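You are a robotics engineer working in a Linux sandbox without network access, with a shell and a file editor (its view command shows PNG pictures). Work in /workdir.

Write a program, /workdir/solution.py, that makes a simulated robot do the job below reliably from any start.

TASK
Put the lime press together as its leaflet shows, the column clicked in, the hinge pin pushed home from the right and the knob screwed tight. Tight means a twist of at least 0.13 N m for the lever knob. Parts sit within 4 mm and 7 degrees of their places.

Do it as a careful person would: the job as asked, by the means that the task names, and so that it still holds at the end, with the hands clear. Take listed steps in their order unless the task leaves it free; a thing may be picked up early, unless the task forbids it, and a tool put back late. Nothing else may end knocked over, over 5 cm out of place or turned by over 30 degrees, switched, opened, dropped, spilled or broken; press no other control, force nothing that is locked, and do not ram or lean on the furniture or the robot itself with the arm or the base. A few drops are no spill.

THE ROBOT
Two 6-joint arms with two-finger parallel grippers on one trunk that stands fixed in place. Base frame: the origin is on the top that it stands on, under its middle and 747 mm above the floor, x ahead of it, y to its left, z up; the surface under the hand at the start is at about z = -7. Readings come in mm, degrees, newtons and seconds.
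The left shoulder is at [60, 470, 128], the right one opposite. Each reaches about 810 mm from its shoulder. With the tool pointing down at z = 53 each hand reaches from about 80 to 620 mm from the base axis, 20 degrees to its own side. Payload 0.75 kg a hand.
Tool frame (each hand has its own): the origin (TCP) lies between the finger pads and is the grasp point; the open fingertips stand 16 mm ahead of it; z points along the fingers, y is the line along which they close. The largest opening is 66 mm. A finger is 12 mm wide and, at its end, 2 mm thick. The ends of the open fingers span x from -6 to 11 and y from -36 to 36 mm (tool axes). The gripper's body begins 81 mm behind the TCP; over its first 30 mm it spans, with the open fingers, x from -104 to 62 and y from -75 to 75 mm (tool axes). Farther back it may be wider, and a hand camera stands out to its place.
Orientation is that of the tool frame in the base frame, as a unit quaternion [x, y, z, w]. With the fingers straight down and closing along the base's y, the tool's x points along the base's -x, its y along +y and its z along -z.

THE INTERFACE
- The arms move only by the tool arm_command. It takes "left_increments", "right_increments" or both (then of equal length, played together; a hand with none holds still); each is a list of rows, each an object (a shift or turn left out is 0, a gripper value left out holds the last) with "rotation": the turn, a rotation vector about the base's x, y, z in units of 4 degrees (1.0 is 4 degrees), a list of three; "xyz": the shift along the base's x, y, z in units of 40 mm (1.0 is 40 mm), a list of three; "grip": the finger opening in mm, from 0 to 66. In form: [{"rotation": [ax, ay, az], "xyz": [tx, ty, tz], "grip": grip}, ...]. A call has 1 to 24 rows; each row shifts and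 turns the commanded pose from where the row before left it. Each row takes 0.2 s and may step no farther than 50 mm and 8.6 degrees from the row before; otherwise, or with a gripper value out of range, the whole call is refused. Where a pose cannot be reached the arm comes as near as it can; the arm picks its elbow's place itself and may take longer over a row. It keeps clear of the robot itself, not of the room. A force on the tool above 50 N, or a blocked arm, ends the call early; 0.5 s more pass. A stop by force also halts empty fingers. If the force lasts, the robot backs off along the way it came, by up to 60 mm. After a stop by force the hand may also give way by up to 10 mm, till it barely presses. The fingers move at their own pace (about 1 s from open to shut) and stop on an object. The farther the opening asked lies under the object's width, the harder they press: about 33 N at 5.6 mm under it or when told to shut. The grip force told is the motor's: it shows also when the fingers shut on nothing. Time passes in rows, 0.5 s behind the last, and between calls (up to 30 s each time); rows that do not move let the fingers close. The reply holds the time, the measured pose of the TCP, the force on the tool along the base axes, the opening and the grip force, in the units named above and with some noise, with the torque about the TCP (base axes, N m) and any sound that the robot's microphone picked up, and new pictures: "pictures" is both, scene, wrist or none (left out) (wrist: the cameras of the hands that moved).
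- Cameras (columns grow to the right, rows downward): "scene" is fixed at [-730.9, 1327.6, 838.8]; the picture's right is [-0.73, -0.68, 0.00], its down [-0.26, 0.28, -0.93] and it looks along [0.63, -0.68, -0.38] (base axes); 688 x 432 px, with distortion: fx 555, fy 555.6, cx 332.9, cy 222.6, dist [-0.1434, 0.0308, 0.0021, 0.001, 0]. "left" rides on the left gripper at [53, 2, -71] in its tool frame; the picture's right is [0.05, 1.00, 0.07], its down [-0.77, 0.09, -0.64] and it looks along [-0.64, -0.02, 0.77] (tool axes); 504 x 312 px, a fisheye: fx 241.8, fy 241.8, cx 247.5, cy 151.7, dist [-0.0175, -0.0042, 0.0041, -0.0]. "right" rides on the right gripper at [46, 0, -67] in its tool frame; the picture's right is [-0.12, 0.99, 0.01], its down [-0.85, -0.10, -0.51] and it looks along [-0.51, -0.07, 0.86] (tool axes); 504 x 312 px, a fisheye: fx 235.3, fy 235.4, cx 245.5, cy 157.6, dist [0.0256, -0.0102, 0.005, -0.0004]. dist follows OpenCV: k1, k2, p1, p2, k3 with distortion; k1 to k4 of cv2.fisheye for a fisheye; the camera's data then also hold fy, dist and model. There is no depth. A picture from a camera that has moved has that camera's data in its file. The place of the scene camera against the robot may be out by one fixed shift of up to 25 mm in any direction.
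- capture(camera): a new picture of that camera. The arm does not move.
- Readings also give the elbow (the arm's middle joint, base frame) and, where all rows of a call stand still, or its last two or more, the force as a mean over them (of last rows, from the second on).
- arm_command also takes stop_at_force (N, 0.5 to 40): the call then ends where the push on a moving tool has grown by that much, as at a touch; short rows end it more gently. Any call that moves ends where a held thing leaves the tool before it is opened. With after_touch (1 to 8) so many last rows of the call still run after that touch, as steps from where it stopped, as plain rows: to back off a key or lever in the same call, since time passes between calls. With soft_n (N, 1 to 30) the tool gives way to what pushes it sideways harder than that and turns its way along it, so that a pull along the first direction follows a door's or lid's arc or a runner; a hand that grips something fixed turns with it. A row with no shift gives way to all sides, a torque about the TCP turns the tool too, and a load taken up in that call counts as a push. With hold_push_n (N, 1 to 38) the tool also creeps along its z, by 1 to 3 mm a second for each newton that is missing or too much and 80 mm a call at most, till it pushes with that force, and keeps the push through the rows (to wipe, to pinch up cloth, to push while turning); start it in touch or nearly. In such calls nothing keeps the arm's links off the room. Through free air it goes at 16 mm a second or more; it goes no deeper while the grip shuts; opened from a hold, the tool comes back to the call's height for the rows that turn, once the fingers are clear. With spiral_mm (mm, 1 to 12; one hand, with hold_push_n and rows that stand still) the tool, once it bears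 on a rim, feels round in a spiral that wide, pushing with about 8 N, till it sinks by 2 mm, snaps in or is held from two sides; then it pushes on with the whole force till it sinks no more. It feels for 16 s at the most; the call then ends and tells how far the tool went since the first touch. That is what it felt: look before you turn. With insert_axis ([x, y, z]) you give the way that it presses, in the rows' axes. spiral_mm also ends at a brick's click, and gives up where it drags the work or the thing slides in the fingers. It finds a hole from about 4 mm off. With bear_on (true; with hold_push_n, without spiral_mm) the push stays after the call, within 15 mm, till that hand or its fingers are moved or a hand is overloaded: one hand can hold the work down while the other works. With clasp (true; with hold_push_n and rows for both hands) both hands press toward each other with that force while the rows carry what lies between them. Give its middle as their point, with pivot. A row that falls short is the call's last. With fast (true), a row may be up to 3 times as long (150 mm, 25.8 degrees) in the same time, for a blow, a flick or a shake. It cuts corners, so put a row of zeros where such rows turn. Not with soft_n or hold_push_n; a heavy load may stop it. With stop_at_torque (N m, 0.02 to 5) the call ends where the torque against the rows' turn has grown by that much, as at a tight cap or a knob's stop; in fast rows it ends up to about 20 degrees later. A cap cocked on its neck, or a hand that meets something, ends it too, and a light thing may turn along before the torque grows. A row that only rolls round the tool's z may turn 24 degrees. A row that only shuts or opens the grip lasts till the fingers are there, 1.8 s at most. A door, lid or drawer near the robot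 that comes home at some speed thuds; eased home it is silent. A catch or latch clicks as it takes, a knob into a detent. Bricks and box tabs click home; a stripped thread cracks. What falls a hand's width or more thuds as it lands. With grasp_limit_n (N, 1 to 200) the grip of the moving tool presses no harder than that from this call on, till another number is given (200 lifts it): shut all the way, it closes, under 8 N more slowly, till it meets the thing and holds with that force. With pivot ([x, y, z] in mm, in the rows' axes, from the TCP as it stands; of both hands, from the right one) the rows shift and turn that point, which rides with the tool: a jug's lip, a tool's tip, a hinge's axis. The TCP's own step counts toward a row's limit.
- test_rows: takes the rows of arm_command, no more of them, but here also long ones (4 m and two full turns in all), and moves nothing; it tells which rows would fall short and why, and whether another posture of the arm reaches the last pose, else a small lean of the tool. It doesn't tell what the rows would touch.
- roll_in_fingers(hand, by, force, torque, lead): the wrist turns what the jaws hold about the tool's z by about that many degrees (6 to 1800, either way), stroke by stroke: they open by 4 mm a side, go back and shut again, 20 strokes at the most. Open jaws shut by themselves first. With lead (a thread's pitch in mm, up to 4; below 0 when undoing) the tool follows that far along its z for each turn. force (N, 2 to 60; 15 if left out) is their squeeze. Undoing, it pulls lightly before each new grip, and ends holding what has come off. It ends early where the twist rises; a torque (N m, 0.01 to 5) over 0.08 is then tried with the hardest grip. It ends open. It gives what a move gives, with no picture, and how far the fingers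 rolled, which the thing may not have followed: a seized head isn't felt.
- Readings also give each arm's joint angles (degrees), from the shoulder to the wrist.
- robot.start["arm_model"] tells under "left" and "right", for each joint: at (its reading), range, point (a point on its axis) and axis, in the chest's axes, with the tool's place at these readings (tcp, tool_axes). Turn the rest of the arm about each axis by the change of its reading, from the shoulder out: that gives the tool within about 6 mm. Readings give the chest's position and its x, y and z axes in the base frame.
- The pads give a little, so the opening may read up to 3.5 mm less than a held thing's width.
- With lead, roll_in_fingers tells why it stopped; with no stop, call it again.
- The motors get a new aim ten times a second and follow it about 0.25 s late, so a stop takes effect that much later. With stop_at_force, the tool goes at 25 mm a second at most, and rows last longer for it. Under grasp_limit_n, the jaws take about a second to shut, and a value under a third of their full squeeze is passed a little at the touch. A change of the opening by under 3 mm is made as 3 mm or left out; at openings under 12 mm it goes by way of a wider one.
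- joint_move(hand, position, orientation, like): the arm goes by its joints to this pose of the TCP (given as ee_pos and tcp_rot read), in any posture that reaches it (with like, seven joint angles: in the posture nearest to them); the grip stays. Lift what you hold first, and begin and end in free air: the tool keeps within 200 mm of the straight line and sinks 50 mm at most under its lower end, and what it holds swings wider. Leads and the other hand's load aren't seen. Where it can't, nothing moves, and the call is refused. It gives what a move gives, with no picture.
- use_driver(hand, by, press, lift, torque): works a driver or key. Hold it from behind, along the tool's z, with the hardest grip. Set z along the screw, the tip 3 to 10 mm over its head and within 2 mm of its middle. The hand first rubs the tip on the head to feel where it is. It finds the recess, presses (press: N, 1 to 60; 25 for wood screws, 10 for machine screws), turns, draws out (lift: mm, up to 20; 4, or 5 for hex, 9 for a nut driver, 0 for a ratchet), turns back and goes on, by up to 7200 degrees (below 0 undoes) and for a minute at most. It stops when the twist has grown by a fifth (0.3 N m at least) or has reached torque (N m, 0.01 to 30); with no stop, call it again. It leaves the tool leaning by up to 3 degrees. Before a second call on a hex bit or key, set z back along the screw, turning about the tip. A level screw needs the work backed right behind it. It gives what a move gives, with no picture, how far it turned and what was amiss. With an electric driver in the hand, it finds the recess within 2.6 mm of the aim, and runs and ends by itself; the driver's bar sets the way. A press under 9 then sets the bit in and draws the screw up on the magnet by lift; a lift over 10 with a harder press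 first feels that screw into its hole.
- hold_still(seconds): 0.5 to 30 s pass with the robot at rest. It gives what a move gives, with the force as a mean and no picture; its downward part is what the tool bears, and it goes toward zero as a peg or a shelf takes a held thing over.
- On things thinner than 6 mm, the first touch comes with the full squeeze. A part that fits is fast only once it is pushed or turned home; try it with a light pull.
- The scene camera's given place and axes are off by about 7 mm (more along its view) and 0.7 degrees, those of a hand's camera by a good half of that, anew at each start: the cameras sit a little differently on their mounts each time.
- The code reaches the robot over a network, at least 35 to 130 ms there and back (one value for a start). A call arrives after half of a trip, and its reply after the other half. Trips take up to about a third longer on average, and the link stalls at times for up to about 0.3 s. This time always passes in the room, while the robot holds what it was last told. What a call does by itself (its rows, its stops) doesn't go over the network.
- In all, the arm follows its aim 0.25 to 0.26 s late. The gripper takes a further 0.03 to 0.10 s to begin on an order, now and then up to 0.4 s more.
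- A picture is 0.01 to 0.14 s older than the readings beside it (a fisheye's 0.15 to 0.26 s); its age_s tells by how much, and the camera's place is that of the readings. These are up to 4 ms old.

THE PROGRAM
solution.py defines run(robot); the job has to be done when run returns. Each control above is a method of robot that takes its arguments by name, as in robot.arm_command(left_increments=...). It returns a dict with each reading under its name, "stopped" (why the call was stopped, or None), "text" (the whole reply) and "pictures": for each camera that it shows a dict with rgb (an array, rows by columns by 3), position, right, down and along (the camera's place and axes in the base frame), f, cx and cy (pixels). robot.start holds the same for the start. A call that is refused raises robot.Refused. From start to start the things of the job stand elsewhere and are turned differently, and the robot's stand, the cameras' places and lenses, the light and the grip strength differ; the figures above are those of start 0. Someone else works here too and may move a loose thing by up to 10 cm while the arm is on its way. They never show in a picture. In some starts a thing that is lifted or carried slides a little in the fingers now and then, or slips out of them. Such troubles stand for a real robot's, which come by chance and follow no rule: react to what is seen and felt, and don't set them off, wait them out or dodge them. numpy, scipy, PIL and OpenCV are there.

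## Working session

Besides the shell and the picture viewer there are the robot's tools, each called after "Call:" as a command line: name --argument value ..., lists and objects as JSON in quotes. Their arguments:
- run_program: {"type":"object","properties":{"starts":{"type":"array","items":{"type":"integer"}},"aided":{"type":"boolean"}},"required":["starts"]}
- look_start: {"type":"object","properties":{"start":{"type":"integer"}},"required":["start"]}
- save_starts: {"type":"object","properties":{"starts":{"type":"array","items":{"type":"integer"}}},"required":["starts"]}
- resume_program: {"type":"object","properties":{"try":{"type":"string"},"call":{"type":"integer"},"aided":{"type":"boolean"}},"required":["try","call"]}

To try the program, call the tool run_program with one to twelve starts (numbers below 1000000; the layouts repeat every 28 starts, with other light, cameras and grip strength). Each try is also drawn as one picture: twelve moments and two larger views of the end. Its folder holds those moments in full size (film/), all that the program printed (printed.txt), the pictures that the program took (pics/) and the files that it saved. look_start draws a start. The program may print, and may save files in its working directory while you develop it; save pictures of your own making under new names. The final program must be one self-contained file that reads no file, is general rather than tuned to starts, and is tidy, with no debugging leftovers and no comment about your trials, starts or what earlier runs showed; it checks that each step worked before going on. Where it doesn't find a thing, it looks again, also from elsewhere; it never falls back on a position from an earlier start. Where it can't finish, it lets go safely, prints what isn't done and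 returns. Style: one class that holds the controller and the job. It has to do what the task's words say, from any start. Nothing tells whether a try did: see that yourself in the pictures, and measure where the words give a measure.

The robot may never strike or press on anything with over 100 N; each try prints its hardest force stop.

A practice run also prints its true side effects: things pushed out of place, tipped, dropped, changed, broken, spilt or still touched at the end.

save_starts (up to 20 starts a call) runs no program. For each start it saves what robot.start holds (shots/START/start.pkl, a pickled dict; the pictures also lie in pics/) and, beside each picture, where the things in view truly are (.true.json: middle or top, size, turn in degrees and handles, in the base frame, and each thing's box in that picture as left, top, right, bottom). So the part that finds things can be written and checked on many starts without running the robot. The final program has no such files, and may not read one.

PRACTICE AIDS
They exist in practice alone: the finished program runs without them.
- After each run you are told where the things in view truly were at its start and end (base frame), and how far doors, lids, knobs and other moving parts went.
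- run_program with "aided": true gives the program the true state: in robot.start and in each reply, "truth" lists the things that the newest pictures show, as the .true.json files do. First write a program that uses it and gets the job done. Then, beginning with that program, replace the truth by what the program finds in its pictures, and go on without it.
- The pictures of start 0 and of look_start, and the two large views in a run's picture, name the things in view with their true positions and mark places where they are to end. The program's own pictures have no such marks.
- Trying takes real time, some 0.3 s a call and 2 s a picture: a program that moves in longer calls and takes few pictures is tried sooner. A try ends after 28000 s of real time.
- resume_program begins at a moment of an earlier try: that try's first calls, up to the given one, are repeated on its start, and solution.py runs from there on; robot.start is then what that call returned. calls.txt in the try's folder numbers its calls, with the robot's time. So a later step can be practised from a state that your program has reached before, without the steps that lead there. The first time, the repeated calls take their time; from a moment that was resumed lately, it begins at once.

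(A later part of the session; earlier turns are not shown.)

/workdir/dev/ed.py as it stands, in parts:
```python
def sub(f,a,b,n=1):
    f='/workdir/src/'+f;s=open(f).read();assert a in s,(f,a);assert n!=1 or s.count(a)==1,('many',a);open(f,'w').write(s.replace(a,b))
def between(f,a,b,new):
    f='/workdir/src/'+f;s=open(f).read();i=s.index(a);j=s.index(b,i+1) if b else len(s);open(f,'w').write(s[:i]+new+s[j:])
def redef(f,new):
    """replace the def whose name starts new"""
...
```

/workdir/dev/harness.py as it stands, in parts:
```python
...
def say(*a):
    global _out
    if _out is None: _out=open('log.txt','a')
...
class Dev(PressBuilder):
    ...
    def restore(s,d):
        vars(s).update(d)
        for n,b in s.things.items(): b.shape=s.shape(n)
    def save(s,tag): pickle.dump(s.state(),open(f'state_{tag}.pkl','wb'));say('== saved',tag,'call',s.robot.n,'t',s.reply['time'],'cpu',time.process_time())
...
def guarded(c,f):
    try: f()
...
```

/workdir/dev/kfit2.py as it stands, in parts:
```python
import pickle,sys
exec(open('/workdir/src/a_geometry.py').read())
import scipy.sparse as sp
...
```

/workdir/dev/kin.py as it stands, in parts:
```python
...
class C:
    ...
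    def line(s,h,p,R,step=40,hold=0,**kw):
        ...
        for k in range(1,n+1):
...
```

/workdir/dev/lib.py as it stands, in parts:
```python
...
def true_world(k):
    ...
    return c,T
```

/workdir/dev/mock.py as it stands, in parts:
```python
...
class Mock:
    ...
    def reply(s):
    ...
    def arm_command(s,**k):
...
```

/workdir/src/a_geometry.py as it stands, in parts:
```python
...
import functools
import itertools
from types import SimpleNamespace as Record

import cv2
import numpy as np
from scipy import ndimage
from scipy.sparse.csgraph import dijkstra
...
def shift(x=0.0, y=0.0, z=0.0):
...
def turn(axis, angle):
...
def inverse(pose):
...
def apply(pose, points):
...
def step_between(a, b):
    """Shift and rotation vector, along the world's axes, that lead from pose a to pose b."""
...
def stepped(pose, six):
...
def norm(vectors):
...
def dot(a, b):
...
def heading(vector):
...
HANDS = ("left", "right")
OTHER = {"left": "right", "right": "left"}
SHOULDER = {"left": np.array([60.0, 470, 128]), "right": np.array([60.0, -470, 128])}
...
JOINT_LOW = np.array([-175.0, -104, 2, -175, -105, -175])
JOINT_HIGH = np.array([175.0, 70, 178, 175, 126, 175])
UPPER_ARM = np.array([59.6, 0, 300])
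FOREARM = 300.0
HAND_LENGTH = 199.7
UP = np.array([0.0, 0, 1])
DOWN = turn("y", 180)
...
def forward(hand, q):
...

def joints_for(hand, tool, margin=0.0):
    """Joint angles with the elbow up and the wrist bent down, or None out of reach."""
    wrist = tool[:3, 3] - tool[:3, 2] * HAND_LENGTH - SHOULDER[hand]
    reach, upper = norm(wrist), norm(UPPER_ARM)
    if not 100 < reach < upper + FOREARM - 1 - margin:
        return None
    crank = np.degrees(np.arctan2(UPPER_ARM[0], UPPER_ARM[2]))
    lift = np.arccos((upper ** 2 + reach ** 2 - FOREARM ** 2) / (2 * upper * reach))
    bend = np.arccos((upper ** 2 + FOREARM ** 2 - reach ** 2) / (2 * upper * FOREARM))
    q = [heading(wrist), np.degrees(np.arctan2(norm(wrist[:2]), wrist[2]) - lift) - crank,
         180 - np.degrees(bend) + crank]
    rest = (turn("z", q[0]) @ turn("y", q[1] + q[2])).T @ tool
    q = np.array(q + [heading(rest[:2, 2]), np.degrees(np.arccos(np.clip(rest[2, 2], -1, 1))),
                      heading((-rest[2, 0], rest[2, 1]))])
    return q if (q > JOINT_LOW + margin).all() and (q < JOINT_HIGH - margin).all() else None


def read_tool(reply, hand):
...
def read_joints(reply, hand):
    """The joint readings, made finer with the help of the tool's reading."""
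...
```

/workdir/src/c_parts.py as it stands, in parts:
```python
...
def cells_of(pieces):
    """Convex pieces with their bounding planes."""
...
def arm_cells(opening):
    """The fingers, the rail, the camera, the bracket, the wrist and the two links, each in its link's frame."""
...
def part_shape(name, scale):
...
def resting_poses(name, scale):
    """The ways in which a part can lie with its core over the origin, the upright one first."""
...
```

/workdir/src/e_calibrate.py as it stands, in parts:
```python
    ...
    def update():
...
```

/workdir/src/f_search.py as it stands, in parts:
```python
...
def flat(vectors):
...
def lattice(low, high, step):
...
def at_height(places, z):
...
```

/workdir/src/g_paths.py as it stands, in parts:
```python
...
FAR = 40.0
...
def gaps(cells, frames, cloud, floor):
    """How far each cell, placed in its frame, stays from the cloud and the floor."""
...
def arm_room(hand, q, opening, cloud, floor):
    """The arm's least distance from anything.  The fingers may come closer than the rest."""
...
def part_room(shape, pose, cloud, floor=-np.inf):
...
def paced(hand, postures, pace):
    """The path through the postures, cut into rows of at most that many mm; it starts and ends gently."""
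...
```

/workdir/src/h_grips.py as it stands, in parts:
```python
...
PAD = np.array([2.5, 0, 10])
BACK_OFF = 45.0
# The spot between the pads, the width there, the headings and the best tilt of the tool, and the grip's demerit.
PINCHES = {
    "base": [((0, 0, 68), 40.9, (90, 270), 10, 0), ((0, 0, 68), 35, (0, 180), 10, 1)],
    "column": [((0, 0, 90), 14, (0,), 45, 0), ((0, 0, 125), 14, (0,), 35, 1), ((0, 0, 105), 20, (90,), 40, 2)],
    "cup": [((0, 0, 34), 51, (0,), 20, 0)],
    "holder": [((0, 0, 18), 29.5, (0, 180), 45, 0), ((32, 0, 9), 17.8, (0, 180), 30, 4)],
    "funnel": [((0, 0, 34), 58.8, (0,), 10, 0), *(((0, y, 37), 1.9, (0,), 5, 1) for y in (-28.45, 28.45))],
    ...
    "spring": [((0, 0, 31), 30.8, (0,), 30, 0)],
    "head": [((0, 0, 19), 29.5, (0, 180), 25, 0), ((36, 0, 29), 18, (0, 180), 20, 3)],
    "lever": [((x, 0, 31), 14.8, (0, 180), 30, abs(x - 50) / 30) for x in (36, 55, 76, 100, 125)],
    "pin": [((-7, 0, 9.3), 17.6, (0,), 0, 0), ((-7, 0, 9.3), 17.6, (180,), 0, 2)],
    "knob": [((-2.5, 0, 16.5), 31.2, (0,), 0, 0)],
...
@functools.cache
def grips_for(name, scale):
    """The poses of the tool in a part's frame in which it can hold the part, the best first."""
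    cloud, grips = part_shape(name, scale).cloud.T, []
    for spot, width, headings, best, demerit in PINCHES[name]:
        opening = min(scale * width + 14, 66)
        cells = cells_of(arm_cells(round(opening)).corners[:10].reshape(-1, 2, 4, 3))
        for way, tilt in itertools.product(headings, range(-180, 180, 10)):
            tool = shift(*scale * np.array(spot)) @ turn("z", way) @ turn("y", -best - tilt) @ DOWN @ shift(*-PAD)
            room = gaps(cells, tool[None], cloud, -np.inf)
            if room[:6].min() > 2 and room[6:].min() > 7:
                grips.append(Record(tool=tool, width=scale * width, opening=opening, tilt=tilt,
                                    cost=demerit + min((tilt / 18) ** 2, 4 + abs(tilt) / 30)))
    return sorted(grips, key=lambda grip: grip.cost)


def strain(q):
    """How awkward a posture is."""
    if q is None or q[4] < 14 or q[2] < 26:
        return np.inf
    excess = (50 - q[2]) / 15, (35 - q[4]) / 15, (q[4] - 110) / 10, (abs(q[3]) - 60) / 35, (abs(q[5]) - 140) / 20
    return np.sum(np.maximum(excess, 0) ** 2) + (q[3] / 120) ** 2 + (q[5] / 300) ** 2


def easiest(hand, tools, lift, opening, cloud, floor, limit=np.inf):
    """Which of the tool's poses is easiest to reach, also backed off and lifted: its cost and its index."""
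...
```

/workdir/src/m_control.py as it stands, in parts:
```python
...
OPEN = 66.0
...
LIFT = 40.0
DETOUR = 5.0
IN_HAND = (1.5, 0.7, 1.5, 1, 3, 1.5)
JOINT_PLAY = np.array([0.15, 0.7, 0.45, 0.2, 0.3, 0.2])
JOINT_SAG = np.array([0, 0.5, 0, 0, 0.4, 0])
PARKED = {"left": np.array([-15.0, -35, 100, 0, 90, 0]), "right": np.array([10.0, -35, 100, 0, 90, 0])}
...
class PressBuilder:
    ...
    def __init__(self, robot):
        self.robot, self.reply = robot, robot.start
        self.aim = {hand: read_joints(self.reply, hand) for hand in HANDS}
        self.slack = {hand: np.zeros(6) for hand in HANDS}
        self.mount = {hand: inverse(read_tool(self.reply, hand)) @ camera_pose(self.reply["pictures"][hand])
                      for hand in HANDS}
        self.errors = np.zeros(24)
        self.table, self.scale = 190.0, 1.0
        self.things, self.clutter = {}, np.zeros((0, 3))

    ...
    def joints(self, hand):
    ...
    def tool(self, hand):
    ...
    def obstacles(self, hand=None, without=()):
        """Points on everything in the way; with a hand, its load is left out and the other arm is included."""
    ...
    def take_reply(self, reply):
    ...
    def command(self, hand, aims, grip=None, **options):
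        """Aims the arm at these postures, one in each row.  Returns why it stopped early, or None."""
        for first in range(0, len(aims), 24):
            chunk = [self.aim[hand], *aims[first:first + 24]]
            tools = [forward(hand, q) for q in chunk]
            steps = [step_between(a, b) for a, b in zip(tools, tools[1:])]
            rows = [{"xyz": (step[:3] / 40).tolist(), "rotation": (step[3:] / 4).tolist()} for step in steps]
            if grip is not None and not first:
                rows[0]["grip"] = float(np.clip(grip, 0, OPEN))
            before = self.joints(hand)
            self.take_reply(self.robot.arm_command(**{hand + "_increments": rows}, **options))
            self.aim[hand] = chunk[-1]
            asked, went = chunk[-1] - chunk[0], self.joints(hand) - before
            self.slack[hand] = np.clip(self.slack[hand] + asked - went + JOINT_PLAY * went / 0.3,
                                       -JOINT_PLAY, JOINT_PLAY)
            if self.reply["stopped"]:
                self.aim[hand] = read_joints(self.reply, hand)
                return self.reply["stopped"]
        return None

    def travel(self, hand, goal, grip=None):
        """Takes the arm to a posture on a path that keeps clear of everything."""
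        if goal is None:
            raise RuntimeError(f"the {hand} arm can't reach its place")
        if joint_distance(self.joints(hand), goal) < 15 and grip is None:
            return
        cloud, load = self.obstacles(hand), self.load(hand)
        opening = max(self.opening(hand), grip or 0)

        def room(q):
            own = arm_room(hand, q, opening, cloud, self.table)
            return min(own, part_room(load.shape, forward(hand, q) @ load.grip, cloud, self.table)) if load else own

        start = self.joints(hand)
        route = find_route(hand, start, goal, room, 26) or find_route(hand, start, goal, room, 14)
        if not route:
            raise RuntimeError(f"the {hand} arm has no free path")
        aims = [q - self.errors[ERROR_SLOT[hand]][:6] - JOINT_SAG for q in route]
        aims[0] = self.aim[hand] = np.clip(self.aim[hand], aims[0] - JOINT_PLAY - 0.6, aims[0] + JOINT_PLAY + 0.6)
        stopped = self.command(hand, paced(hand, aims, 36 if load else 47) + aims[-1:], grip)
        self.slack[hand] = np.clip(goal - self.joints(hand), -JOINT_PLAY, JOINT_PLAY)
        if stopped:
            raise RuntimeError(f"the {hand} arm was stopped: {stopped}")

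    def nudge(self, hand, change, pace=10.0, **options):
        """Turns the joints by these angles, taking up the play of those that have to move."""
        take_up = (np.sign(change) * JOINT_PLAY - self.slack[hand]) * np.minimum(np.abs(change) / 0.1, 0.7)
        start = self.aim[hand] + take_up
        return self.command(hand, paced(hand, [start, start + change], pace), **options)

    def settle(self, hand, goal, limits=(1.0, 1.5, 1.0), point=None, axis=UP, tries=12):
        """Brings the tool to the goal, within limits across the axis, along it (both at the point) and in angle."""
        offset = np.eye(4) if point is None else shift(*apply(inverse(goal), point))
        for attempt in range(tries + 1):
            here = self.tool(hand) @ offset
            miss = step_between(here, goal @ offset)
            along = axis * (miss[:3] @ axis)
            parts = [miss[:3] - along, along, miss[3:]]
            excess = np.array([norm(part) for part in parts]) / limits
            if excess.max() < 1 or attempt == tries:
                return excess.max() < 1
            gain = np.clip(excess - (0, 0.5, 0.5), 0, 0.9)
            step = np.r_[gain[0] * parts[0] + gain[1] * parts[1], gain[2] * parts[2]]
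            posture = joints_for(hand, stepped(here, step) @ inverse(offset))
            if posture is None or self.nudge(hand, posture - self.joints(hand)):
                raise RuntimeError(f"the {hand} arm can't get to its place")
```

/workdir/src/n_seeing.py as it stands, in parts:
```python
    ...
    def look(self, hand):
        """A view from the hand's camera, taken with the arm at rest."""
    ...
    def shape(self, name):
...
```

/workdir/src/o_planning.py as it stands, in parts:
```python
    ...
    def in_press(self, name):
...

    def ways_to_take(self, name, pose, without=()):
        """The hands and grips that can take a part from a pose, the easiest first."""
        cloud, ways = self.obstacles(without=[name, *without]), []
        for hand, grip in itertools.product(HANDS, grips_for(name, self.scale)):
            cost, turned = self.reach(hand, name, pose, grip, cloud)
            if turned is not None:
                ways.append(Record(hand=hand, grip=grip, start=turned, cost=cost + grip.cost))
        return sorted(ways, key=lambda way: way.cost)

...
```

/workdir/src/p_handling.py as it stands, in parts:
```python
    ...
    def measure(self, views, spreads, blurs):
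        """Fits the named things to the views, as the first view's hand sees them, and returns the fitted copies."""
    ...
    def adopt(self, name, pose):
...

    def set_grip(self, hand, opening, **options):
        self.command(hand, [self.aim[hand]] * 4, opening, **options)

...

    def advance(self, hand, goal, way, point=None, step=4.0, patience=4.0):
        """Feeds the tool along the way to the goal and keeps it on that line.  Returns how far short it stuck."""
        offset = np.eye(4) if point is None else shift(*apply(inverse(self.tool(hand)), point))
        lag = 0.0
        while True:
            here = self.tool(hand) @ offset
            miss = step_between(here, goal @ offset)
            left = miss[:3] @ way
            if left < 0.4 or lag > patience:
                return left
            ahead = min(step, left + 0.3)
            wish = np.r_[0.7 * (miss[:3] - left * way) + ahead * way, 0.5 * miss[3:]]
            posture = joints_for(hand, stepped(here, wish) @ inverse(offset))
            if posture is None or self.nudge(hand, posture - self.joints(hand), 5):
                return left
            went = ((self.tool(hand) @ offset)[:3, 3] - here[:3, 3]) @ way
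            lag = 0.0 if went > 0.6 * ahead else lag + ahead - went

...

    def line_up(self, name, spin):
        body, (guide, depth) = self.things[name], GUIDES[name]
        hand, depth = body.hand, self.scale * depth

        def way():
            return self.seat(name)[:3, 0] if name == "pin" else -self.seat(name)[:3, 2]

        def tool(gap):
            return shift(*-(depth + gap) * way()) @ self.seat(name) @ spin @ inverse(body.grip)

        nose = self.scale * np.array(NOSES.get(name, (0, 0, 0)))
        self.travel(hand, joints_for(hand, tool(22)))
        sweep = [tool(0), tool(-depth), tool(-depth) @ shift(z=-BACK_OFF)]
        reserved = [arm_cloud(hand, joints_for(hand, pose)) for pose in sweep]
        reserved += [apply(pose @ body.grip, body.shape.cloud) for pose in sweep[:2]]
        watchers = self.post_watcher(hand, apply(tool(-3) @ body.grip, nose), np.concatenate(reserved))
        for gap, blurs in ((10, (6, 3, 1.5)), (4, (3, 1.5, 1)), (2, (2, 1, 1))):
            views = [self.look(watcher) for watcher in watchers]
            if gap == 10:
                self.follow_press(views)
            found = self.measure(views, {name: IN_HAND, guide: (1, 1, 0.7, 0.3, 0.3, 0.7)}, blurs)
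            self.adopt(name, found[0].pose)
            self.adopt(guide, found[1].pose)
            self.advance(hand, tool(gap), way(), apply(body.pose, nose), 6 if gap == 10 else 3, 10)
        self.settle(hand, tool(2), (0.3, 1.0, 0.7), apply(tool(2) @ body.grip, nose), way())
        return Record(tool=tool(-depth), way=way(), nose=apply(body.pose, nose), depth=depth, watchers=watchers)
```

Call:
resume_program --try "012_start11" --call 54

```text
start 11: the program ran to its end; ended at 184 s after 119 calls; force stops 0; side effects: none; picture: runs/015_start11/film.png
truly, at the start (base frame, mm): lime press base middle [389.0, -45.0, 41.0], turned -79.0 degrees; steel juice cup middle [293.0, -190.0, 23.0], turned -162.0 degrees; funnel holder middle [457.0, -256.0, 11.0], turned 59.0 degrees; press funnel middle [196.0, 153.0, 17.0], turned 29.0 degrees; strainer cone middle [145.0, -266.0, 15.0], turned -95.0 degrees; return spring middle [306.0, -319.0, 20.0], turned 159.0 degrees; press head middle [375.0, -429.0, 14.0], turned 59.0 degrees; press lever middle [523.0, -79.0, 22.0], turned 1.0 degrees; hinge pin middle [439.0, 142.0, 17.0], turned 28.0 degrees; press column middle [487.0, 185.0, 91.0], turned 90.0 degrees; lever knob middle [220.0, -84.0, 12.0], turned 132.0 degrees; blue clay cup middle [441.0, 467.0, 25.0], turned -77.0 degrees; green clay cup middle [307.0, 441.0, 25.0], turned -119.0 degrees; yellow clay cup middle [257.0, 530.0, 25.0], turned -116.0 degrees; deck rest middle [422.0, 696.0, 4.0], turned -76.0 degrees; tasting carrier leaflet middle [649.0, 712.0, 139.0], turned -90.0 degrees
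truly, at the end (base frame, mm): lime press base middle [389.0, -45.0, 41.0], turned -79.0 degrees; steel juice cup middle [293.0, -190.0, 23.0], turned -162.0 degrees; funnel holder middle [457.0, -256.0, 11.0], turned 59.0 degrees; press funnel middle [196.0, 153.0, 17.0], turned 29.0 degrees; strainer cone middle [145.0, -266.0, 15.0], turned -95.0 degrees; return spring middle [306.0, -319.0, 20.0], turned 159.0 degrees; press head middle [375.0, -429.0, 14.0], turned 59.0 degrees; press lever middle [523.0, -79.0, 22.0], turned 1.0 degrees; hinge pin middle [439.0, 142.0, 17.0], turned 28.0 degrees; press column middle [487.0, 185.0, 91.0], turned 90.0 degrees; lever knob middle [220.0, -84.0, 12.0], turned 132.0 degrees; press parts rack middle [417.0, 145.0, 18.0], turned -90.0 degrees; green clay cup middle [307.0, 441.0, 25.0], turned -119.0 degrees; yellow clay cup middle [257.0, 530.0, 25.0], turned -116.0 degrees; blue clay cup middle [441.0, 467.0, 25.0], turned -77.0 degrees; lime press leaflet middle [654.0, -353.0, 139.0], turned -90.0 degrees
```

```bash
cd /workdir && dev/lg
```

```text
alt0.002 [-7. -8. -8. -7. -7. -8. -7. -7. -8. -7.] 
 sd [0. 0. 0. 0. 0. 0. 0. 0. 0.]
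alt0.02 [-7. -7. -7. -7. -7. -7. -8. -7. -7. -7.] 
 sd [0. 0.03 0.03 0. 0. 0. 0. 0. 0. ]
alt0.1 [-7. -7. -7. 2. -3. -3. -2. -4. -1. -1.] 
 sd [0.22 0.28 0. 0.03 0.01 0.01 0.02 0.01 0.01]
alt0.3 [-7. -3. -3. -4. -8. -0. -2. 4. 4. 3.] 
 sd [0.18 0.23 0.63 0. 0.13 0.26 0. 0.15 0.02]
rampx [3. 3. 3. -4. -5. -5. -4. -5. 3. -2. -6. -6. -6. -5. -4. -5. -8. -8. -7. -8. -1. -6. -7. -7.] 
 sd [0.24 0.36 0.33 0.01 0.1 0.23 0. 0.08 0.05]
back [-6. -7. -7. -6. -7. 1. 0. 0. 1. 0. 1. -7. -7. -6. -7. 2. 3. 3. 5. 6. 5. 5. 5. 5.] 
 sd [0.21 0.38 1.57 0.01 0.01 0.26 0.01 0.1 0.02]
alt4rows [-2. -2. 2. 0. 1. 4. 5. -5. -1. 3.] 
 sd [0.23 0.32 1.45 0.01 0.01 0.25 0.01 0.1 0.02]
altsoft [3. 3. 3. 3. 3. 3. 3. 3. 3. 3.] 
 sd [0. 0. 0. 0. 0. 0. 0. 0. 0.]
altstop [4. 3. 1. 1. 1. 3. 3. 6. 3. -4.] 
 sd [0.17 0.25 1.22 0.01 0.01 0.23 0.02 0.14 0.02]
```

```bash
cd /workdir && cat > solution.py <<'E'
import sys; sys.path.insert(0,'/workdir/dev')
from harness import *
def run(robot):
    c=Dev(robot,'/workdir/runs/012_start11/state_survey.pkl');h='right'
    def job():
        def series(tag,steps,rows=1,**kw):
            F=[]
            for d in steps:
                c.take_reply(c.robot.arm_command(right_increments=[dict(xyz=(np.array(d)/40/rows).tolist(),rotation=[0,0,0])]*rows,**kw));F.append(np.r_[apply(turn('z',-46),c.tool(h)[:3,3]),c.joints(h),c.reply['time']])
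            c.aim[h]=joints_for(h,shift(*np.sum(steps,axis=0))@forward(h,c.aim[h]))
            F=np.array(F)[3:];x=np.arange(len(F));R=F-np.polyval(np.polyfit(x,F,1),x[:,None]);say(tag,'dz',np.diff(F[:,2]).round(1),'dr',np.diff(F[:,0]).round(1),'\n   sd',R.std(0)[:9],np.diff(F[:,-1]).mean())
        for q in([46,34,46,6,86,-57.],[46,10,100,6,35,-57.]):
            for tag,kw in(('plain',{}),('soft',dict(soft_n=30)),('rows3',dict(rows=3))):
                c.travel(h,np.array(q));series(tag,[(0,0,-8)]*2+[(0,0,-1.5)]*16,**kw)
    guarded(c,job)
E
```

```text
(no output)
```

Call:
resume_program --try "012_start11" --call 54

```text
start 11: the program ran to its end; ended at 191 s after 114 calls; force stops 0; side effects: none; picture: runs/016_start11/film.png
truly, at the start (base frame, mm): lime press base middle [389.0, -45.0, 41.0], turned -79.0 degrees; steel juice cup middle [293.0, -190.0, 23.0], turned -162.0 degrees; funnel holder middle [457.0, -256.0, 11.0], turned 59.0 degrees; press funnel middle [196.0, 153.0, 17.0], turned 29.0 degrees; strainer cone middle [145.0, -266.0, 15.0], turned -95.0 degrees; return spring middle [306.0, -319.0, 20.0], turned 159.0 degrees; press head middle [375.0, -429.0, 14.0], turned 59.0 degrees; press lever middle [523.0, -79.0, 22.0], turned 1.0 degrees; hinge pin middle [439.0, 142.0, 17.0], turned 28.0 degrees; press column middle [487.0, 185.0, 91.0], turned 90.0 degrees; lever knob middle [220.0, -84.0, 12.0], turned 132.0 degrees; blue clay cup middle [441.0, 467.0, 25.0], turned -77.0 degrees; green clay cup middle [307.0, 441.0, 25.0], turned -119.0 degrees; yellow clay cup middle [257.0, 530.0, 25.0], turned -116.0 degrees; deck rest middle [422.0, 696.0, 4.0], turned -76.0 degrees; tasting carrier leaflet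 middle [649.0, 712.0, 139.0], turned -90.0 degrees
truly, at the end (base frame, mm): lime press base middle [389.0, -45.0, 41.0], turned -79.0 degrees; steel juice cup middle [293.0, -190.0, 23.0], turned -162.0 degrees; funnel holder middle [457.0, -256.0, 11.0], turned 59.0 degrees; press funnel middle [196.0, 153.0, 17.0], turned 29.0 degrees; strainer cone middle [145.0, -266.0, 15.0], turned -95.0 degrees; return spring middle [306.0, -319.0, 20.0], turned 159.0 degrees; press head middle [375.0, -429.0, 14.0], turned 59.0 degrees; press lever middle [523.0, -79.0, 22.0], turned 1.0 degrees; hinge pin middle [439.0, 142.0, 17.0], turned 28.0 degrees; press column middle [487.0, 185.0, 91.0], turned 90.0 degrees; lever knob middle [220.0, -84.0, 12.0], turned 132.0 degrees; press parts rack middle [417.0, 145.0, 18.0], turned -90.0 degrees; green clay cup middle [307.0, 441.0, 25.0], turned -119.0 degrees; yellow clay cup middle [257.0, 530.0, 25.0], turned -116.0 degrees; lime press leaflet middle [654.0, -353.0, 139.0], turned -90.0 degrees; blue clay cup middle [441.0, 467.0, 25.0], turned -77.0 degrees
```

```bash
cd /workdir && dev/lg
```

```text
plain dz [-2.4 -2.7 -5. -0.8 -3. -1.5 -0.3 -0.3 -2.2 -2.1 0. -1.2 -3.3 0.1] dr [-0. 0.1 -0.6 0.6 -0.6 -0.5 0.4 0.4 -0.4 -0.2 0.4 0.1 -0.9 0.2] 
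 sd [0.3 0.07 1.66 0.01 0.03 0.32 0.03 0.24 0.06] 0.79
soft dz [-0. -3. -0.2 -4.6 -0.1 -1.6 -4.2 0.1 -2.9 -0.4 -1.9 -3.1 -0.8 -0.9] dr [0.2 -0.2 0.4 -0.6 0.4 0.3 -0.6 0.2 0. 0. 0.2 -0.5 0.1 0.2] 
 sd [0.2 0.12 0.9 0.01 0.01 0.16 0.02 0.1 0.03] 0.76
rows3 dz [0.1 0.2 -1.6 -2.4 -6.4 -2.5 -0. 0. -1.5 -3.7 -0.4 -3.1 -0.8 -0.2] dr [0.6 0.7 -0.4 -0.1 -0.7 -0.4 -0.1 0.6 0.2 -0.5 0.4 -0.6 -0.3 0.1] 
 sd [0.4 0.2 1.72 0.02 0.03 0.3 0.01 0.18 0.05] 1.16
plain dz [-1.5 -1.1 -1.5 -1.3 -1.3 -1.5 -1.2 -1.9 -1.4 -1.4 -1.3 -1.3 -2.3 -1.6] dr [0.3 -0.2 -0.3 0.5 -0.5 -0.2 -0.1 0.7 -0.5 -0. 0.4 0.6 -0.3 0.4] 
 sd [0.33 0.17 0.3 0.01 0.09 0.11 0.08 0.08 0.09] 0.76
soft dz [-0.1 -1.7 -1.3 -1.1 -1.5 -1.4 -2.1 -1.3 -1.4 -1.4 -1.9 -1.2 -2. -0.8] dr [0.2 -0.9 0.3 -0.2 0.1 -0.3 0.4 -0.3 -0. 0.2 -0.3 -0.2 0.4 -0.3] 
 sd [0.22 0.1 0.41 0.01 0.07 0.05 0.04 0.07 0.03] 0.76
rows3 dz [-0.3 -0.5 -1.3 -0.4 -1.8 -1.2 -1.2 -2.5 0.1 -1.6 -2.9 -0.5 -2. -3.2] dr [-0. -0.1 -0.5 -0.1 0.8 -0.3 0.2 -0.7 0.2 0.1 0.1 0.2 0.9 -1.1] 
 sd [0.35 0.08 0.98 0.01 0.13 0.09 0.05 0.09 0.07] 1.16
```

```bash
cd /workdir/dev && python3 - <<'E'
from ed import *
redef('a_geometry.py','''
def joints_for(hand, tool, margin=0.0):
    """Joint angles with the elbow up and the wrist bent down, or None out of reach."""
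    x, y, z = (tool[:3, 3] - tool[:3, 2] * HAND_LENGTH - SHOULDER[hand]).tolist()
    reach, upper = math.hypot(x, y, z), math.hypot(*UPPER_ARM)
    if not 100 < reach < upper + FOREARM - 1 - max(margin, 0):
        return None
    crank, waist = math.atan2(UPPER_ARM[0], UPPER_ARM[2]), math.atan2(y, x)
    lift = math.acos((upper ** 2 + reach ** 2 - FOREARM ** 2) / (2 * upper * reach))
    shoulder = math.atan2(math.hypot(x, y), z) - lift - crank
    elbow = crank + math.acos((reach ** 2 - upper ** 2 - FOREARM ** 2) / (2 * upper * FOREARM))
    a, b, c, d = math.cos(waist), math.sin(waist), math.cos(shoulder + elbow), math.sin(shoulder + elbow)
    rest = np.dot([(a * c, b * c, -d), (-b, a, 0), (a * d, b * d, c)], tool[:3, :3]).tolist()
    q = np.degrees((waist, shoulder, elbow, math.atan2(rest[1][2], rest[0][2]),
                    math.atan2(math.hypot(*rest[2][:2]), rest[2][2]), math.atan2(rest[2][1], -rest[2][0])))
    return q if min(np.minimum(q - JOINT_LOW, JOINT_HIGH - q).tolist()) > margin else None
''')
sub('a_geometry.py','import itertools\n','import itertools\nimport math\n')
sub('a_geometry.py','UPPER_ARM = np.array([59.6, 0, 300])','UPPER_ARM = (59.6, 0.0, 300.0)')
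sub('a_geometry.py','from scipy import ndimage','from scipy import ndimage, sparse')
redef('h_grips.py','''
def strain(q):
    """How awkward a posture is."""
    if q is None or q[4] < 14 or q[2] < 26:
        return np.inf
    elbow, forearm, wrist, roll = np.abs(q[2:]).tolist()
    excess = (60 - elbow) / 20, (35 - wrist) / 15, (wrist - 110) / 10, (forearm - 60) / 35, (roll - 140) / 20
    return sum(part * part for part in excess if part > 0) + (forearm / 120) ** 2 + (roll / 300) ** 2
''')
sub('h_grips.py','''[((0, 0, 68), 40.9, (90, 270), 10, 0), ((0, 0, 68), 35, (0, 180), 10, 1)]''','''[((0, 0, 56), 40.9, (90, 270), 0, 0), ((0, 0, 56), 35, (0, 180), 0, 0)]''')
sub('h_grips.py','''((0, 0, 18), 29.5, (0, 180), 45, 0), ((32, 0, 9), 17.8, (0, 180), 30, 4)],''','''((0, 0, 18), 29.5, (0, 180), 45, 0), ((0, 0, 21), 35.2, (90, 270), 45, 1.5),
               ((32, 0, 9), 17.8, (0, 180), 20, SHIFT_ONLY),
               *((apply(shift(BOWL_X) @ turn("z", way), (0, 29.4, 9)), 9, (way, way + 180), 20, SHIFT_ONLY)
                 for way in range(-180, 1, 45))],''')
sub('h_grips.py','''((36, 0, 29), 18, (0, 180), 20, 3)],''','''((34, 0, 30), 18, (0, 180), 20, 3),
             ((BOWL_X, 0, 10), 55.2, (45, 135, 225, 315), 20, SHIFT_ONLY)],''')
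sub('h_grips.py','''((-7, 0, 9.3), 17.6, (180,), 0, 2)],''','''((-7, 0, 9.3), 17.6, (180,), 0, 2),
            *(((x, 0, 10), 5.8, (0, 180), 0, SHIFT_ONLY) for x in (10, 22))],''')
sub('h_grips.py','BACK_OFF = 45.0\n','BACK_OFF = 45.0\n# A grip with this demerit serves only to shift a part on the table.\nSHIFT_ONLY = 6.0\n')
redef('h_grips.py','''
def grips_for(name, scale):
    """The poses of the tool in a part's frame in which it can hold the part, the best first."""
    cloud, grips = part_shape(name, scale).cloud.T, []
    for spot, width, headings, best, demerit in PINCHES[name]:
        opening = min(scale * width + 9, 66)
        cells = cells_of(arm_cells(round(opening)).corners[:10].reshape(-1, 2, 4, 3))
        for way, tilt in itertools.product(headings, range(-180, 180, 10)):
            tool = shift(*scale * np.array(spot)) @ turn("z", way) @ turn("y", -best - tilt) @ DOWN @ shift(*-PAD)
            room = gaps(cells, tool[None], cloud, -np.inf)
            if room[:6].min() > 1.5 and room[6:].min() > 7:
                slant = SHIFT_ONLY if tilt and name == "knob" else min((tilt / 18) ** 2, SHIFT_ONLY)
                grips.append(Record(tool=tool, width=scale * width, opening=opening,
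                                    cost=demerit + slant + abs(tilt) / 100))
    return sorted(grips, key=lambda grip: grip.cost)
''')
open('/workdir/src/g_paths.py','a').write('''

def slides(base, clouds):
    """Every pose to which the base can be slid: poses, the pose before each, and the clouds met on the way.

    The first cloud stays where it is; the others may be cleared away, and count as one bit each.
    """
    half = (base.shape.high - base.shape.low)[:2] / 2 + 11
    middle = flat(apply(base.pose, base.shape.core))
    places = middle + lattice(*(12 * np.round((corner - middle) / 12) for corner in (90 - 400j, 600 + 150j)), 12)
    turns = flat(base.pose[:2, 0]) * np.exp(1j * np.radians(np.arange(0, 360, 10)))
    met = np.zeros((len(turns), *places.shape), int)
    for (k, spin), (bit, cloud) in itertools.product(enumerate(turns), enumerate(clouds)):
        points, spots = (at_height(items / spin, 0)[..., :2] / half for items in (flat(cloud), places))
        met[k] += (KDTree(points).query(spots, p=np.inf, distance_upper_bound=1)[0] < 1) << bit
    nodes, start = np.arange(met.size).reshape(met.shape), np.abs(places - middle).argmin()
    toll = 1 + 10 * np.bitwise_count(met.ravel()).astype(float) + 1000 * (met.ravel() & 1)
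    graph = sparse.csr_array((met.size, met.size))
    for step in itertools.product((-1, 0, 1), repeat=3):
        a, b = (grid[:, 1:-1, 1:-1].ravel() for grid in (nodes, np.roll(nodes, step, (0, 1, 2))))
        graph += sparse.csr_array((norm(step) * toll[b], (a, b)), graph.shape)
    far, before = dijkstra(graph, indices=start, return_predecessors=True)
    met, steps = met.ravel(), np.where(np.isfinite(far), 0, 999)
    met[start] = 0
    for node in np.argsort(far)[1:np.isfinite(far).sum()]:
        met[node], steps[node] = met[node] | met[before[node]], steps[before[node]] + 1
    turns = np.repeat(turns, places.size)
    origins = np.tile(places.ravel(), len(nodes)) - turns * flat(base.shape.core)
    return Record(origins=origins, turns=turns, before=before, met=met, steps=steps)
''')
between('o_planning.py','    def ways_to_take',None,'''    def ways(self, name, pose, cloud, seated=False):
        """The hands and grips that can take a part from a pose or leave it there, the easiest first."""
        ways = []
        for hand, grip in itertools.product(HANDS, grips_for(name, self.scale)):
            if not seated or grip.cost < SHIFT_ONLY:
                cost, turned = self.reach(hand, name, pose, grip, cloud, seated)
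                if turned is not None:
                    ways.append(Record(hand=hand, grip=grip, start=turned, cost=cost + grip.cost))
        return sorted(ways, key=lambda way: way.cost)

    def best_move(self, name, ways, goal, cloud, seated=False, limit=np.inf):
        """The best of the ways to take a part that also bring it to the goal, or None."""
        best = None
        for way in ways:
            if way.cost < limit and (not seated or way.grip.cost < SHIFT_ONLY):
                cost, turned = self.reach(way.hand, name, goal, way.grip, cloud, seated, limit - way.cost)
                if turned is not None:
                    limit = way.cost + cost
                    best = Record(**{**vars(way), "cost": limit, "spin": inverse(goal) @ turned, "goal": turned})
        return best

    def press_before(self, name, base):
        """Points on the press, as far as it is built before this part, and on what stays round it."""
        earlier = ["base", *SEATS][:list(SEATS).index(name) + 1]
        clouds = [apply(base @ self.in_press(other), self.shape(other).cloud).T for other in earlier]
        return np.concatenate([self.obstacles(without=["base", *SEATS]), *clouds], axis=1)

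    def site_for_press(self):
        """A path for the base to where both arms can work on the press, and the parts that lie in its way."""
        loose = [name for name in SEATS if name != "column"]
        fixed = self.obstacles(without=["base", *loose]).T
        routes = slides(self.things["base"], [fixed[fixed[:, 2] < self.table + 100],
                                              *(apply(self.things[name].pose, self.shape(name).cloud) for name in loose)])
        ways = {name: self.ways(name, self.things[name].pose, self.obstacles(without=["base", *list(SEATS)[:k + 1]]))
                for k, name in enumerate(SEATS)}
        effort = routes.steps / 6 + 2 * (routes.steps > 0) + 999 * (routes.met & 1)
        effort += sum(DETOUR[name] * (routes.met >> bit & 1) for bit, name in enumerate(loose, 1))
        stretch = sum((np.maximum(np.abs(routes.origins + ahead * routes.turns - flat(SHOULDER[hand])) - easy, 0) / 40) ** 2
                      for hand, ahead, easy in (("left", BOWL_X, 560), ("left", 0, 540), ("right", 0, 490),
                                                ("right", STUD_X, 430)))
        sites = []
        for node in np.argsort(effort + stretch)[:4000]:
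            if len(sites) < 36 and effort[node] < 99 and all(
                    np.hypot(abs(routes.origins[node] - routes.origins[site.node]) / 55,
                             abs(routes.turns[node] - routes.turns[site.node]) / 0.33) > 1 for site in sites):
                site = Record(node=node, path=[], cost=effort[node],
                              blocking=[name for bit, name in enumerate(loose, 1) if routes.met[node] >> bit & 1])
                while node >= 0:
                    site.path.insert(0, shift(*at_height(routes.origins[node], self.table))
                                     @ turn("z", np.angle(routes.turns[node], deg=True)))
                    node = routes.before[node]
                for name in SEATS:
                    if all(site.cost < other.cost for other in sites):
                        site.cost += self.fitting_cost(name, site.path[-1], None if name in site.blocking else ways[name])
                sites.append(site)
        return min(sites, key=lambda site: site.cost)

    def fitting_cost(self, name, base, ways):
        """How hard it is to fit a part to a press at this pose: in one of these ways, or else by a detour."""
        seat, cloud = base @ self.in_press(name), self.press_before(name, base)
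        any_way = [Record(hand=hand, grip=grip, cost=grip.cost) for grip in grips_for(name, self.scale) for hand in HANDS]
        best = self.best_move(name, any_way, seat, cloud, True)
        if not best or ways is None:
            return best.cost if best else 100
        direct = self.best_move(name, ways, seat, cloud, True, best.cost + DETOUR[name])
        return direct.cost if direct else best.cost + DETOUR[name]

    def move_aside(self, name, base, path=()):
        """The best move that stands a part off the path, where it can be taken for a press at this pose."""
        cloud = np.concatenate([self.obstacles(without=[name]),
                                *(apply(pose, self.shape("base").cloud[::3]).T for pose in path[::-3])], axis=1)
        taking = self.ways(name, self.things[name].pose, self.obstacles(without=[name]))
        seating = self.ways(name, base @ self.in_press(name), self.press_before(name, base), True)
        taking, seating = ([way for hand in HANDS for way in [way for way in ways if way.hand == hand][:6]]
                           for ways in (taking, seating))
        here, best, limit = flat(self.things[name].pose[:3, 3]), None, np.inf
        for place in sorted(lattice(120 - 480j, 560 + 330j, 30).ravel(), key=lambda place: abs(place - here)):
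            for yaw in range(0, 360, 360 if name in ROUND else 30) if taking and seating else ():
                toll = abs(place - here) / 200
                if toll + min(way.cost for way in taking) + min(way.cost for way in seating) > limit - 0.5:
                    break
                goal = shift(*at_height(place, self.table)) @ turn("z", yaw) @ resting_poses(name, self.scale)[0]
                room = part_room(self.shape(name), goal, cloud)
                toll += (FAR - room) / 12
                onward = room > 18 and self.best_move(name, seating, goal, cloud, limit=limit - toll)
                move = onward and self.best_move(name, taking, goal, cloud, limit=limit - toll - onward.cost)
                if move:
                    best, limit = move, toll + onward.cost + move.cost
                    best.onward = onward.cost
        return best

''')
sub('m_control.py','DETOUR = 5.0\n','# The cost of putting a part down once more; it is high for those that tip easily.\nDETOUR = {**dict.fromkeys(SEATS, 4.0), "column": 30.0, "funnel": 12.0, "lever": 10.0, "pin": 6.0}\n')
sub('m_control.py','[0.15, 0.7, 0.45, 0.2, 0.3, 0.2]','[0.12, 0.75, 0.3, 0.15, 0.25, 0.15]')
sub('m_control.py','''            before = self.joints(hand)
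''','')
sub('m_control.py','''            asked, went = chunk[-1] - chunk[0], self.joints(hand) - before
            self.slack[hand] = np.clip(self.slack[hand] + asked - went + JOINT_PLAY * went / 0.3,
                                       -JOINT_PLAY, JOINT_PLAY)
''','''            for asked in np.diff(chunk, axis=0):
                self.slack[hand] = np.clip(self.slack[hand] + asked, -JOINT_PLAY, JOINT_PLAY)
''')
sub('m_control.py','''        self.slack[hand] = np.clip(goal - self.joints(hand), -JOINT_PLAY, JOINT_PLAY)
''','')
between('m_control.py','    def nudge',None,'''    def nudge(self, hand, tool, pace=10.0, **options):
        """Shifts the aim by as much as the tool lies off this pose, taking up the play of the joints."""
        posture = joints_for(hand, tool)
        if posture is None:
            raise RuntimeError(f"the {hand} arm can't reach its place")
        change = posture - self.joints(hand)
        take_up = (np.sign(change) * JOINT_PLAY - self.slack[hand]) * np.minimum(np.abs(change) / 0.15, 0.8)
        start = self.aim[hand] + take_up
        return self.command(hand, paced(hand, [start, start + change], pace), **options)

    def glide(self, hand, goal):
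        """Moves the tool straight to near the goal."""
        here = self.tool(hand)
        step = step_between(here, goal)
        for share in np.linspace(0, 1, int(2 + norm(step[:3]) / 50))[1:]:
            if self.nudge(hand, stepped(here, share * step), 14):
                raise RuntimeError(f"the {hand} arm was stopped: {self.reply['stopped']}")

    def advance(self, hand, goal, way, point=None, step=3.0, patience=6.0):
        """Feeds the tool along the way to the goal, with the point that it carries kept on its line.

        Gives up when the aim has run ahead by the patience, in mm.  Returns how far short of the goal it ended.
        """
        offset = np.eye(4) if point is None else shift(*apply(inverse(self.tool(hand)), point))
        lag = 0.0
        while True:
            here = self.tool(hand) @ offset
            miss = step_between(here, goal @ offset)
            left = miss[:3] @ way
            if left < 1 or lag > patience:
                return left
            ahead, aside = min(step, 0.7 * left + 0.4), miss[:3] - left * way
            wish = np.r_[ahead * way + aside * np.clip(norm(aside), 0.5, 0.9), 0.6 * miss[3:]]
            if self.nudge(hand, stepped(here, wish) @ inverse(offset)):
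                return left
            went = ((self.tool(hand) @ offset)[:3, 3] - here[:3, 3]) @ way
            lag = max(lag + ahead - 1.6 * max(went, 0), 0.0)

    def relax(self, hand):
        """Takes the aim back to where the arm is, so that it no longer presses on anything."""
        self.command(hand, paced(hand, [self.aim[hand], read_joints(self.reply, hand) + self.lead[hand]], 12))
        self.slack[hand] = np.zeros(6)

    def note_lead(self, hand):
        """Notes how far the aim leads the arm while that touches nothing."""
        self.lead[hand] = self.aim[hand] - self.slack[hand] - read_joints(self.reply, hand)

    def set_grip(self, hand, opening, **options):
        self.command(hand, [self.aim[hand]] * 3, opening, **options)

''')
sub('m_control.py','''        if stopped:
            raise RuntimeError(f"the {hand} arm was stopped: {stopped}")
''','''        if stopped:
            raise RuntimeError(f"the {hand} arm was stopped: {stopped}")
        self.note_lead(hand)
''')
sub('m_control.py','''        self.mount =''','''        self.lead = {hand: np.zeros(6) for hand in HANDS}
        self.mount =''')
between('p_handling.py','    def set_grip','    def line_up','''    def grasp(self, name, way):
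        """Looks at a part from just above it, goes down and shuts the fingers on it."""
        hand, body = way.hand, self.things[name]
        body.pose = way.start
        self.travel(OTHER[hand], PARKED[OTHER[hand]])
        self.travel(hand, joints_for(hand, body.pose @ way.grip.tool @ shift(z=-BACK_OFF)), OPEN)
        found = self.measure([self.look(hand)], {name: (3, 3, 0.7, 1, 1, 3)}, (6, 3, 1.5))[0]
        self.adopt(name, found.pose)
        tool = body.pose @ way.grip.tool
        self.set_grip(hand, way.grip.opening)
        self.advance(hand, tool, tool[:3, 2], step=16, patience=10)
        self.note_lead(hand)
        self.set_grip(hand, 0, grasp_limit_n=200)
        body.hand = hand
        self.adopt(name, body.pose)

    def take(self, name, way):
        self.grasp(name, way)
        self.glide(way.hand, shift(z=LIFT + 15 * (name == "column")) @ self.tool(way.hand))
        found = self.measure([self.look(way.hand)], {name: IN_HAND}, (6, 3, 1.5))[0]
        self.adopt(name, found.pose)

    def let_go(self, name):
        body = self.things[name]
        hand = body.hand
        self.relax(hand)
        self.set_grip(hand, self.opening(hand) + 8)
        body.hand = None
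        self.glide(hand, self.tool(hand) @ shift(z=-BACK_OFF))
        self.set_grip(hand, OPEN)
        found = self.measure([self.look(hand)], {name: (3, 3, 1, 1, 1, 3)}, (6, 3, 1.5))[0]
        self.adopt(name, found.pose)

    def put_down(self, name, goal):
        """Stands the held part on the table."""
        body = self.things[name]
        hand, tool = body.hand, goal @ inverse(body.grip)
        self.travel(hand, joints_for(hand, shift(z=LIFT) @ tool))
        self.advance(hand, shift(z=4) @ tool, -UP, body.pose[:3, 3], 18)
        self.advance(hand, shift(z=-7) @ tool, -UP, body.pose[:3, 3], 2, 4)
        self.let_go(name)

    def slide_base(self, path):
        """Slides the base, which is too heavy to lift, along the path, with a new grip wherever that is needed."""
        cloud = self.obstacles(without=["base"])

        def stretch(way):
            postures = (joints_for(way.hand, pose @ way.grip.tool @ shift(z=back), 5)
                        for pose in path for back in (0, -BACK_OFF))
            return len(list(itertools.takewhile(
                lambda q: strain(q) < 4 and arm_room(way.hand, q, OPEN, cloud, self.table) > 16, postures))) // 2

        while len(path) > 1:
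            options = [(stretch(way), way) for way in self.ways("base", self.things["base"].pose, cloud)[:24]]
            count, way = max(options, key=lambda option: option[0], default=(0, None))
            if count < 2:
                return
            self.grasp("base", way)
            body = self.things["base"]
            stations = np.array([step_between(body.pose, pose) for pose in path[:count]]) * (1, 1, 0, 0, 0, 1)
            stations[:, 5], start = np.unwrap(stations[:, 5], period=360), body.pose
            for station in ndimage.uniform_filter1d(np.repeat(stations, [*[2] * (count - 1), 4], axis=0), 4, 0, mode="nearest"):
                here = self.tool(way.hand)
                miss = step_between(here, stepped(start, station) @ inverse(body.grip))
                if self.nudge(way.hand, stepped(here, 0.8 * miss * (1, 1, 0.3, 0.3, 0.3, 1))):
                    raise RuntimeError("the base doesn't slide")
            self.let_go("base")
            path = path[count - 1:]

''')
sub('p_handling.py','''        self.settle(hand, tool(2), (0.3, 1.0, 0.7), apply(tool(2) @ body.grip, nose), way())
''','')
sub('p_handling.py','((10, (6, 3, 1.5)), (4, (3, 1.5, 1)), (2, (2, 1, 1)))','((10, (6, 3, 1.5)), (4, (3, 1.5, 1)))')
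s=open('harness.py').read();i=s.index('    def settle');j=s.index('    def advance');s=s[:i]+s[j:]
s=s.replace("        vars(s).update(d)\n","        s.lead={h:np.zeros(6) for h in HANDS};vars(s).update(d)\n");open('harness.py','w').write(s)
E
cat > t11.py <<'E'
from lib import *
for k in map(int,sys.argv[1:]):
    c,T=true_world(k);t=time.time();s=c.site_for_press();P=s.path[-1];o=f'{k} t{time.time()-t:.0f} {P[0,3]:.0f},{P[1,3]:.0f},{heading(P[:2,0]):.0f} n{len(s.path)} c{s.cost:.0f} '
    for n in s.blocking:
        m=c.move_aside(n,P,s.path);o+=f'[{n}:{m.hand[0]}{m.cost:.0f}]' if m else f'[{n} NONE]'
        if m: c.things[n].pose=m.goal
    c.things['base'].pose=P
    for n in SEATS:
        cl=c.obstacles(without=[n]);W=c.ways(n,c.things[n].pose,cl);m=c.best_move(n,W,c.seat(n),cl,True,c.fitting_cost(n,P,None)+DETOUR[n]+1);o+=f' {n[:3]}:'
        if not m:
            a=c.move_aside(n,P);o+=f'({a.hand[0]}{a.cost:.0f})' if a else ''
            if a: m=c.best_move(n,c.ways(n,a.goal,cl),c.seat(n),cl,True)
        o+=f'{m.hand[0]}{m.cost:.0f}' if m else f'NONE({len(W)})';c.things[n].pose=c.seat(n)
    print(o,f'T{time.time()-t:.0f}',flush=True)
E
time (python3 t11.py $(seq 0 13) > /tmp/o1 2>&1 & python3 t11.py $(seq 14 27) > /tmp/o2 2>&1; wait); cat /tmp/o1 /tmp/o2
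```

```text
0 t14 229,-13,-125 n5 c25  col:l1 cup:r0 hol:r3 fun:l3 con:r3 spr:r1 hea:r0 lev:l1 pin:NONE(0) kno:(l6)r0 T18
1 t10 255,52,-76 n8 c21  col:l1 cup:r1 hol:r3 fun:l2 con:(r7)r3 spr:r1 hea:(r5)l0 lev:(l6)l1 pin:l4 kno:r0 T18
2 t12 309,-26,-71 n26 c30 [cone:r2] col:l1 cup:r2 hol:(r3)r1 fun:r2 con:r3 spr:l1 hea:r5 lev:l1 pin:l5 kno:r0 T18
3 t12 128,-21,-52 n14 c35 [knob:r7] col:l1 cup:r0 hol:(r4)r1 fun:l3 con:r3 spr:r1 hea:(r10)r0 lev:NONE(0) pin:l1 kno:r0 T18
4 t13 241,-6,-102 n11 c28  col:l1 cup:r1 hol:(r1)l3 fun:r4 con:r3 spr:r1 hea:NONE(0) lev:r4 pin:l2 kno:r1 T16
5 t9 195,-109,-74 n17 c17  col:l1 cup:r2 hol:r1 fun:r2 con:r3 spr:r0 hea:r0 lev:r1 pin:l2 kno:(r7)r0 T12
6 t11 324,38,-95 n9 c23  col:l1 cup:r0 hol:(r4)l0 fun:l4 con:r4 spr:r1 hea:r5 lev:(l1)l1 pin:l2 kno:(l6)r0 T14
7 t12 328,-34,-178 n7 c27  col:l1 cup:r0 hol:(r2)r1 fun:l2 con:r3 spr:r1 hea:(r9)r1 lev:r2 pin:(l4)r2 kno:(r7)r1 T48
8 t11 300,44,-80 n11 c26  col:l1 cup:r0 hol:r3 fun:l4 con:r3 spr:r1 hea:(r2)r1 lev:(r4)l0 pin:l2 kno:(l0)r1 T16
9 t12 261,-53,-55 n7 c20 [knob:l1] col:l0 cup:r0 hol:r1 fun:r3 con:r3 spr:r1 hea:r0 lev:r3 pin:l1 kno:r0 T14
10 t16 241,-69,159 n14 c25  col:l1 cup:r0 hol:(r10)r1 fun:r2 con:r3 spr:r0 hea:r1 lev:l1 pin:r3 kno:(r6)r0 T20
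11 t14 304,5,-89 n9 c16  col:l0 cup:r0 hol:r1 fun:r3 con:r3 spr:r1 hea:r1 lev:r1 pin:l2 kno:(l6)r0 T17
12 t15 290,-83,-43 n15 c28  col:l1 cup:r0 hol:(r4)r1 fun:r2 con:r6 spr:r1 hea:r1 lev:r2 pin:l5 kno:(l6)r0 T19
13 t13 171,-33,-127 n22 c19  col:l1 cup:r1 hol:r2 fun:l3 con:r3 spr:r1 hea:r0 lev:l2 pin:r2 kno:(l9)r0 T16
14 t12 309,-21,-64 n4 c25  col:l1 cup:r0 hol:(r9)r1 fun:r3 con:r3 spr:r1 hea:(r7)r1 lev:r2 pin:l3 kno:r1 T17
15 t11 175,-62,-11 n12 c25  col:l1 cup:l1 hol:(r3)r1 fun:l4 con:r4 spr:l1 hea:r2 lev:l3 pin:l3 kno:r1 T14
16 t12 254,-71,161 n18 c32 [knob:l1] col:l1 cup:r0 hol:(r2)r1 fun:l2 con:r3 spr:r1 hea:(r11)r0 lev:l1 pin:(l10)r2 kno:r1 T49
17 t13 278,-4,-78 n11 c22  col:l1 cup:r0 hol:r4 fun:r2 con:r3 spr:r2 hea:(r1)r0 lev:l3 pin:l2 kno:(l0)r1 T15
18 t12 312,-37,-92 n8 c28  col:l0 cup:r0 hol:(r9)r1 fun:r5 con:r3 spr:r1 hea:(r11)r0 lev:l2 pin:(l9)l2 kno:r0 T50
19 t13 390,-50,-170 n7 c24  col:l2 cup:r0 hol:r4 fun:l2 con:r3 spr:r1 hea:r1 lev:r1 pin:(l11)r2 kno:(r6)r1 T36
20 t12 296,-51,175 n15 c30 [knob:l7] col:l1 cup:r0 hol:r1 fun:l2 con:r3 spr:r1 hea:NONE(0) lev:l2 pin:(l3)r3 kno:NONE(0) T56
21 t11 384,-73,169 n14 c35  col:l2 cup:(r7)r0 hol:(r5)r1 fun:r2 con:r6 spr:r1 hea:(r1)r1 lev:l3 pin:(l2)r2 kno:(r7)r1 T42
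22 t13 343,19,-87 n9 c22  col:l1 cup:r0 hol:(r9)r1 fun:l6 con:r3 spr:l1 hea:r1 lev:l1 pin:l2 kno:(r6)r0 T18
23 t14 127,46,-59 n23 c26 [cone:r2] col:l1 cup:l1 hol:(r3)r1 fun:l2 con:r3 spr:r1 hea:r4 lev:l0 pin:l2 kno:(r7)r0 T22
24 t14 324,-61,166 n17 c30  col:l1 cup:r0 hol:(r4)r1 fun:l2 con:r3 spr:r2 hea:(r9)r0 lev:l2 pin:(l10)r3 kno:r2 T60
25 t14 335,-110,154 n3 c25  col:l1 cup:r0 hol:(r2)r2 fun:l2 con:r3 spr:r1 hea:r2 lev:r1 pin:(r9)r1 kno:(r6)r2 T50
26 t14 394,-106,-158 n8 c33  col:r2 cup:r0 hol:(r10)r1 fun:l6 con:r3 spr:r1 hea:r0 lev:NONE(0) pin:(l10)r3 kno:(l7)r0 T54
27 t11 320,50,-88 n17 c33  col:l1 cup:r0 hol:r4 fun:l6 con:r3 spr:(r11)r1 hea:r1 lev:l4 pin:(l6)l2 kno:r1 T42
real	8m49.678s
user	12m55.210s
sys	0m1.280s
```

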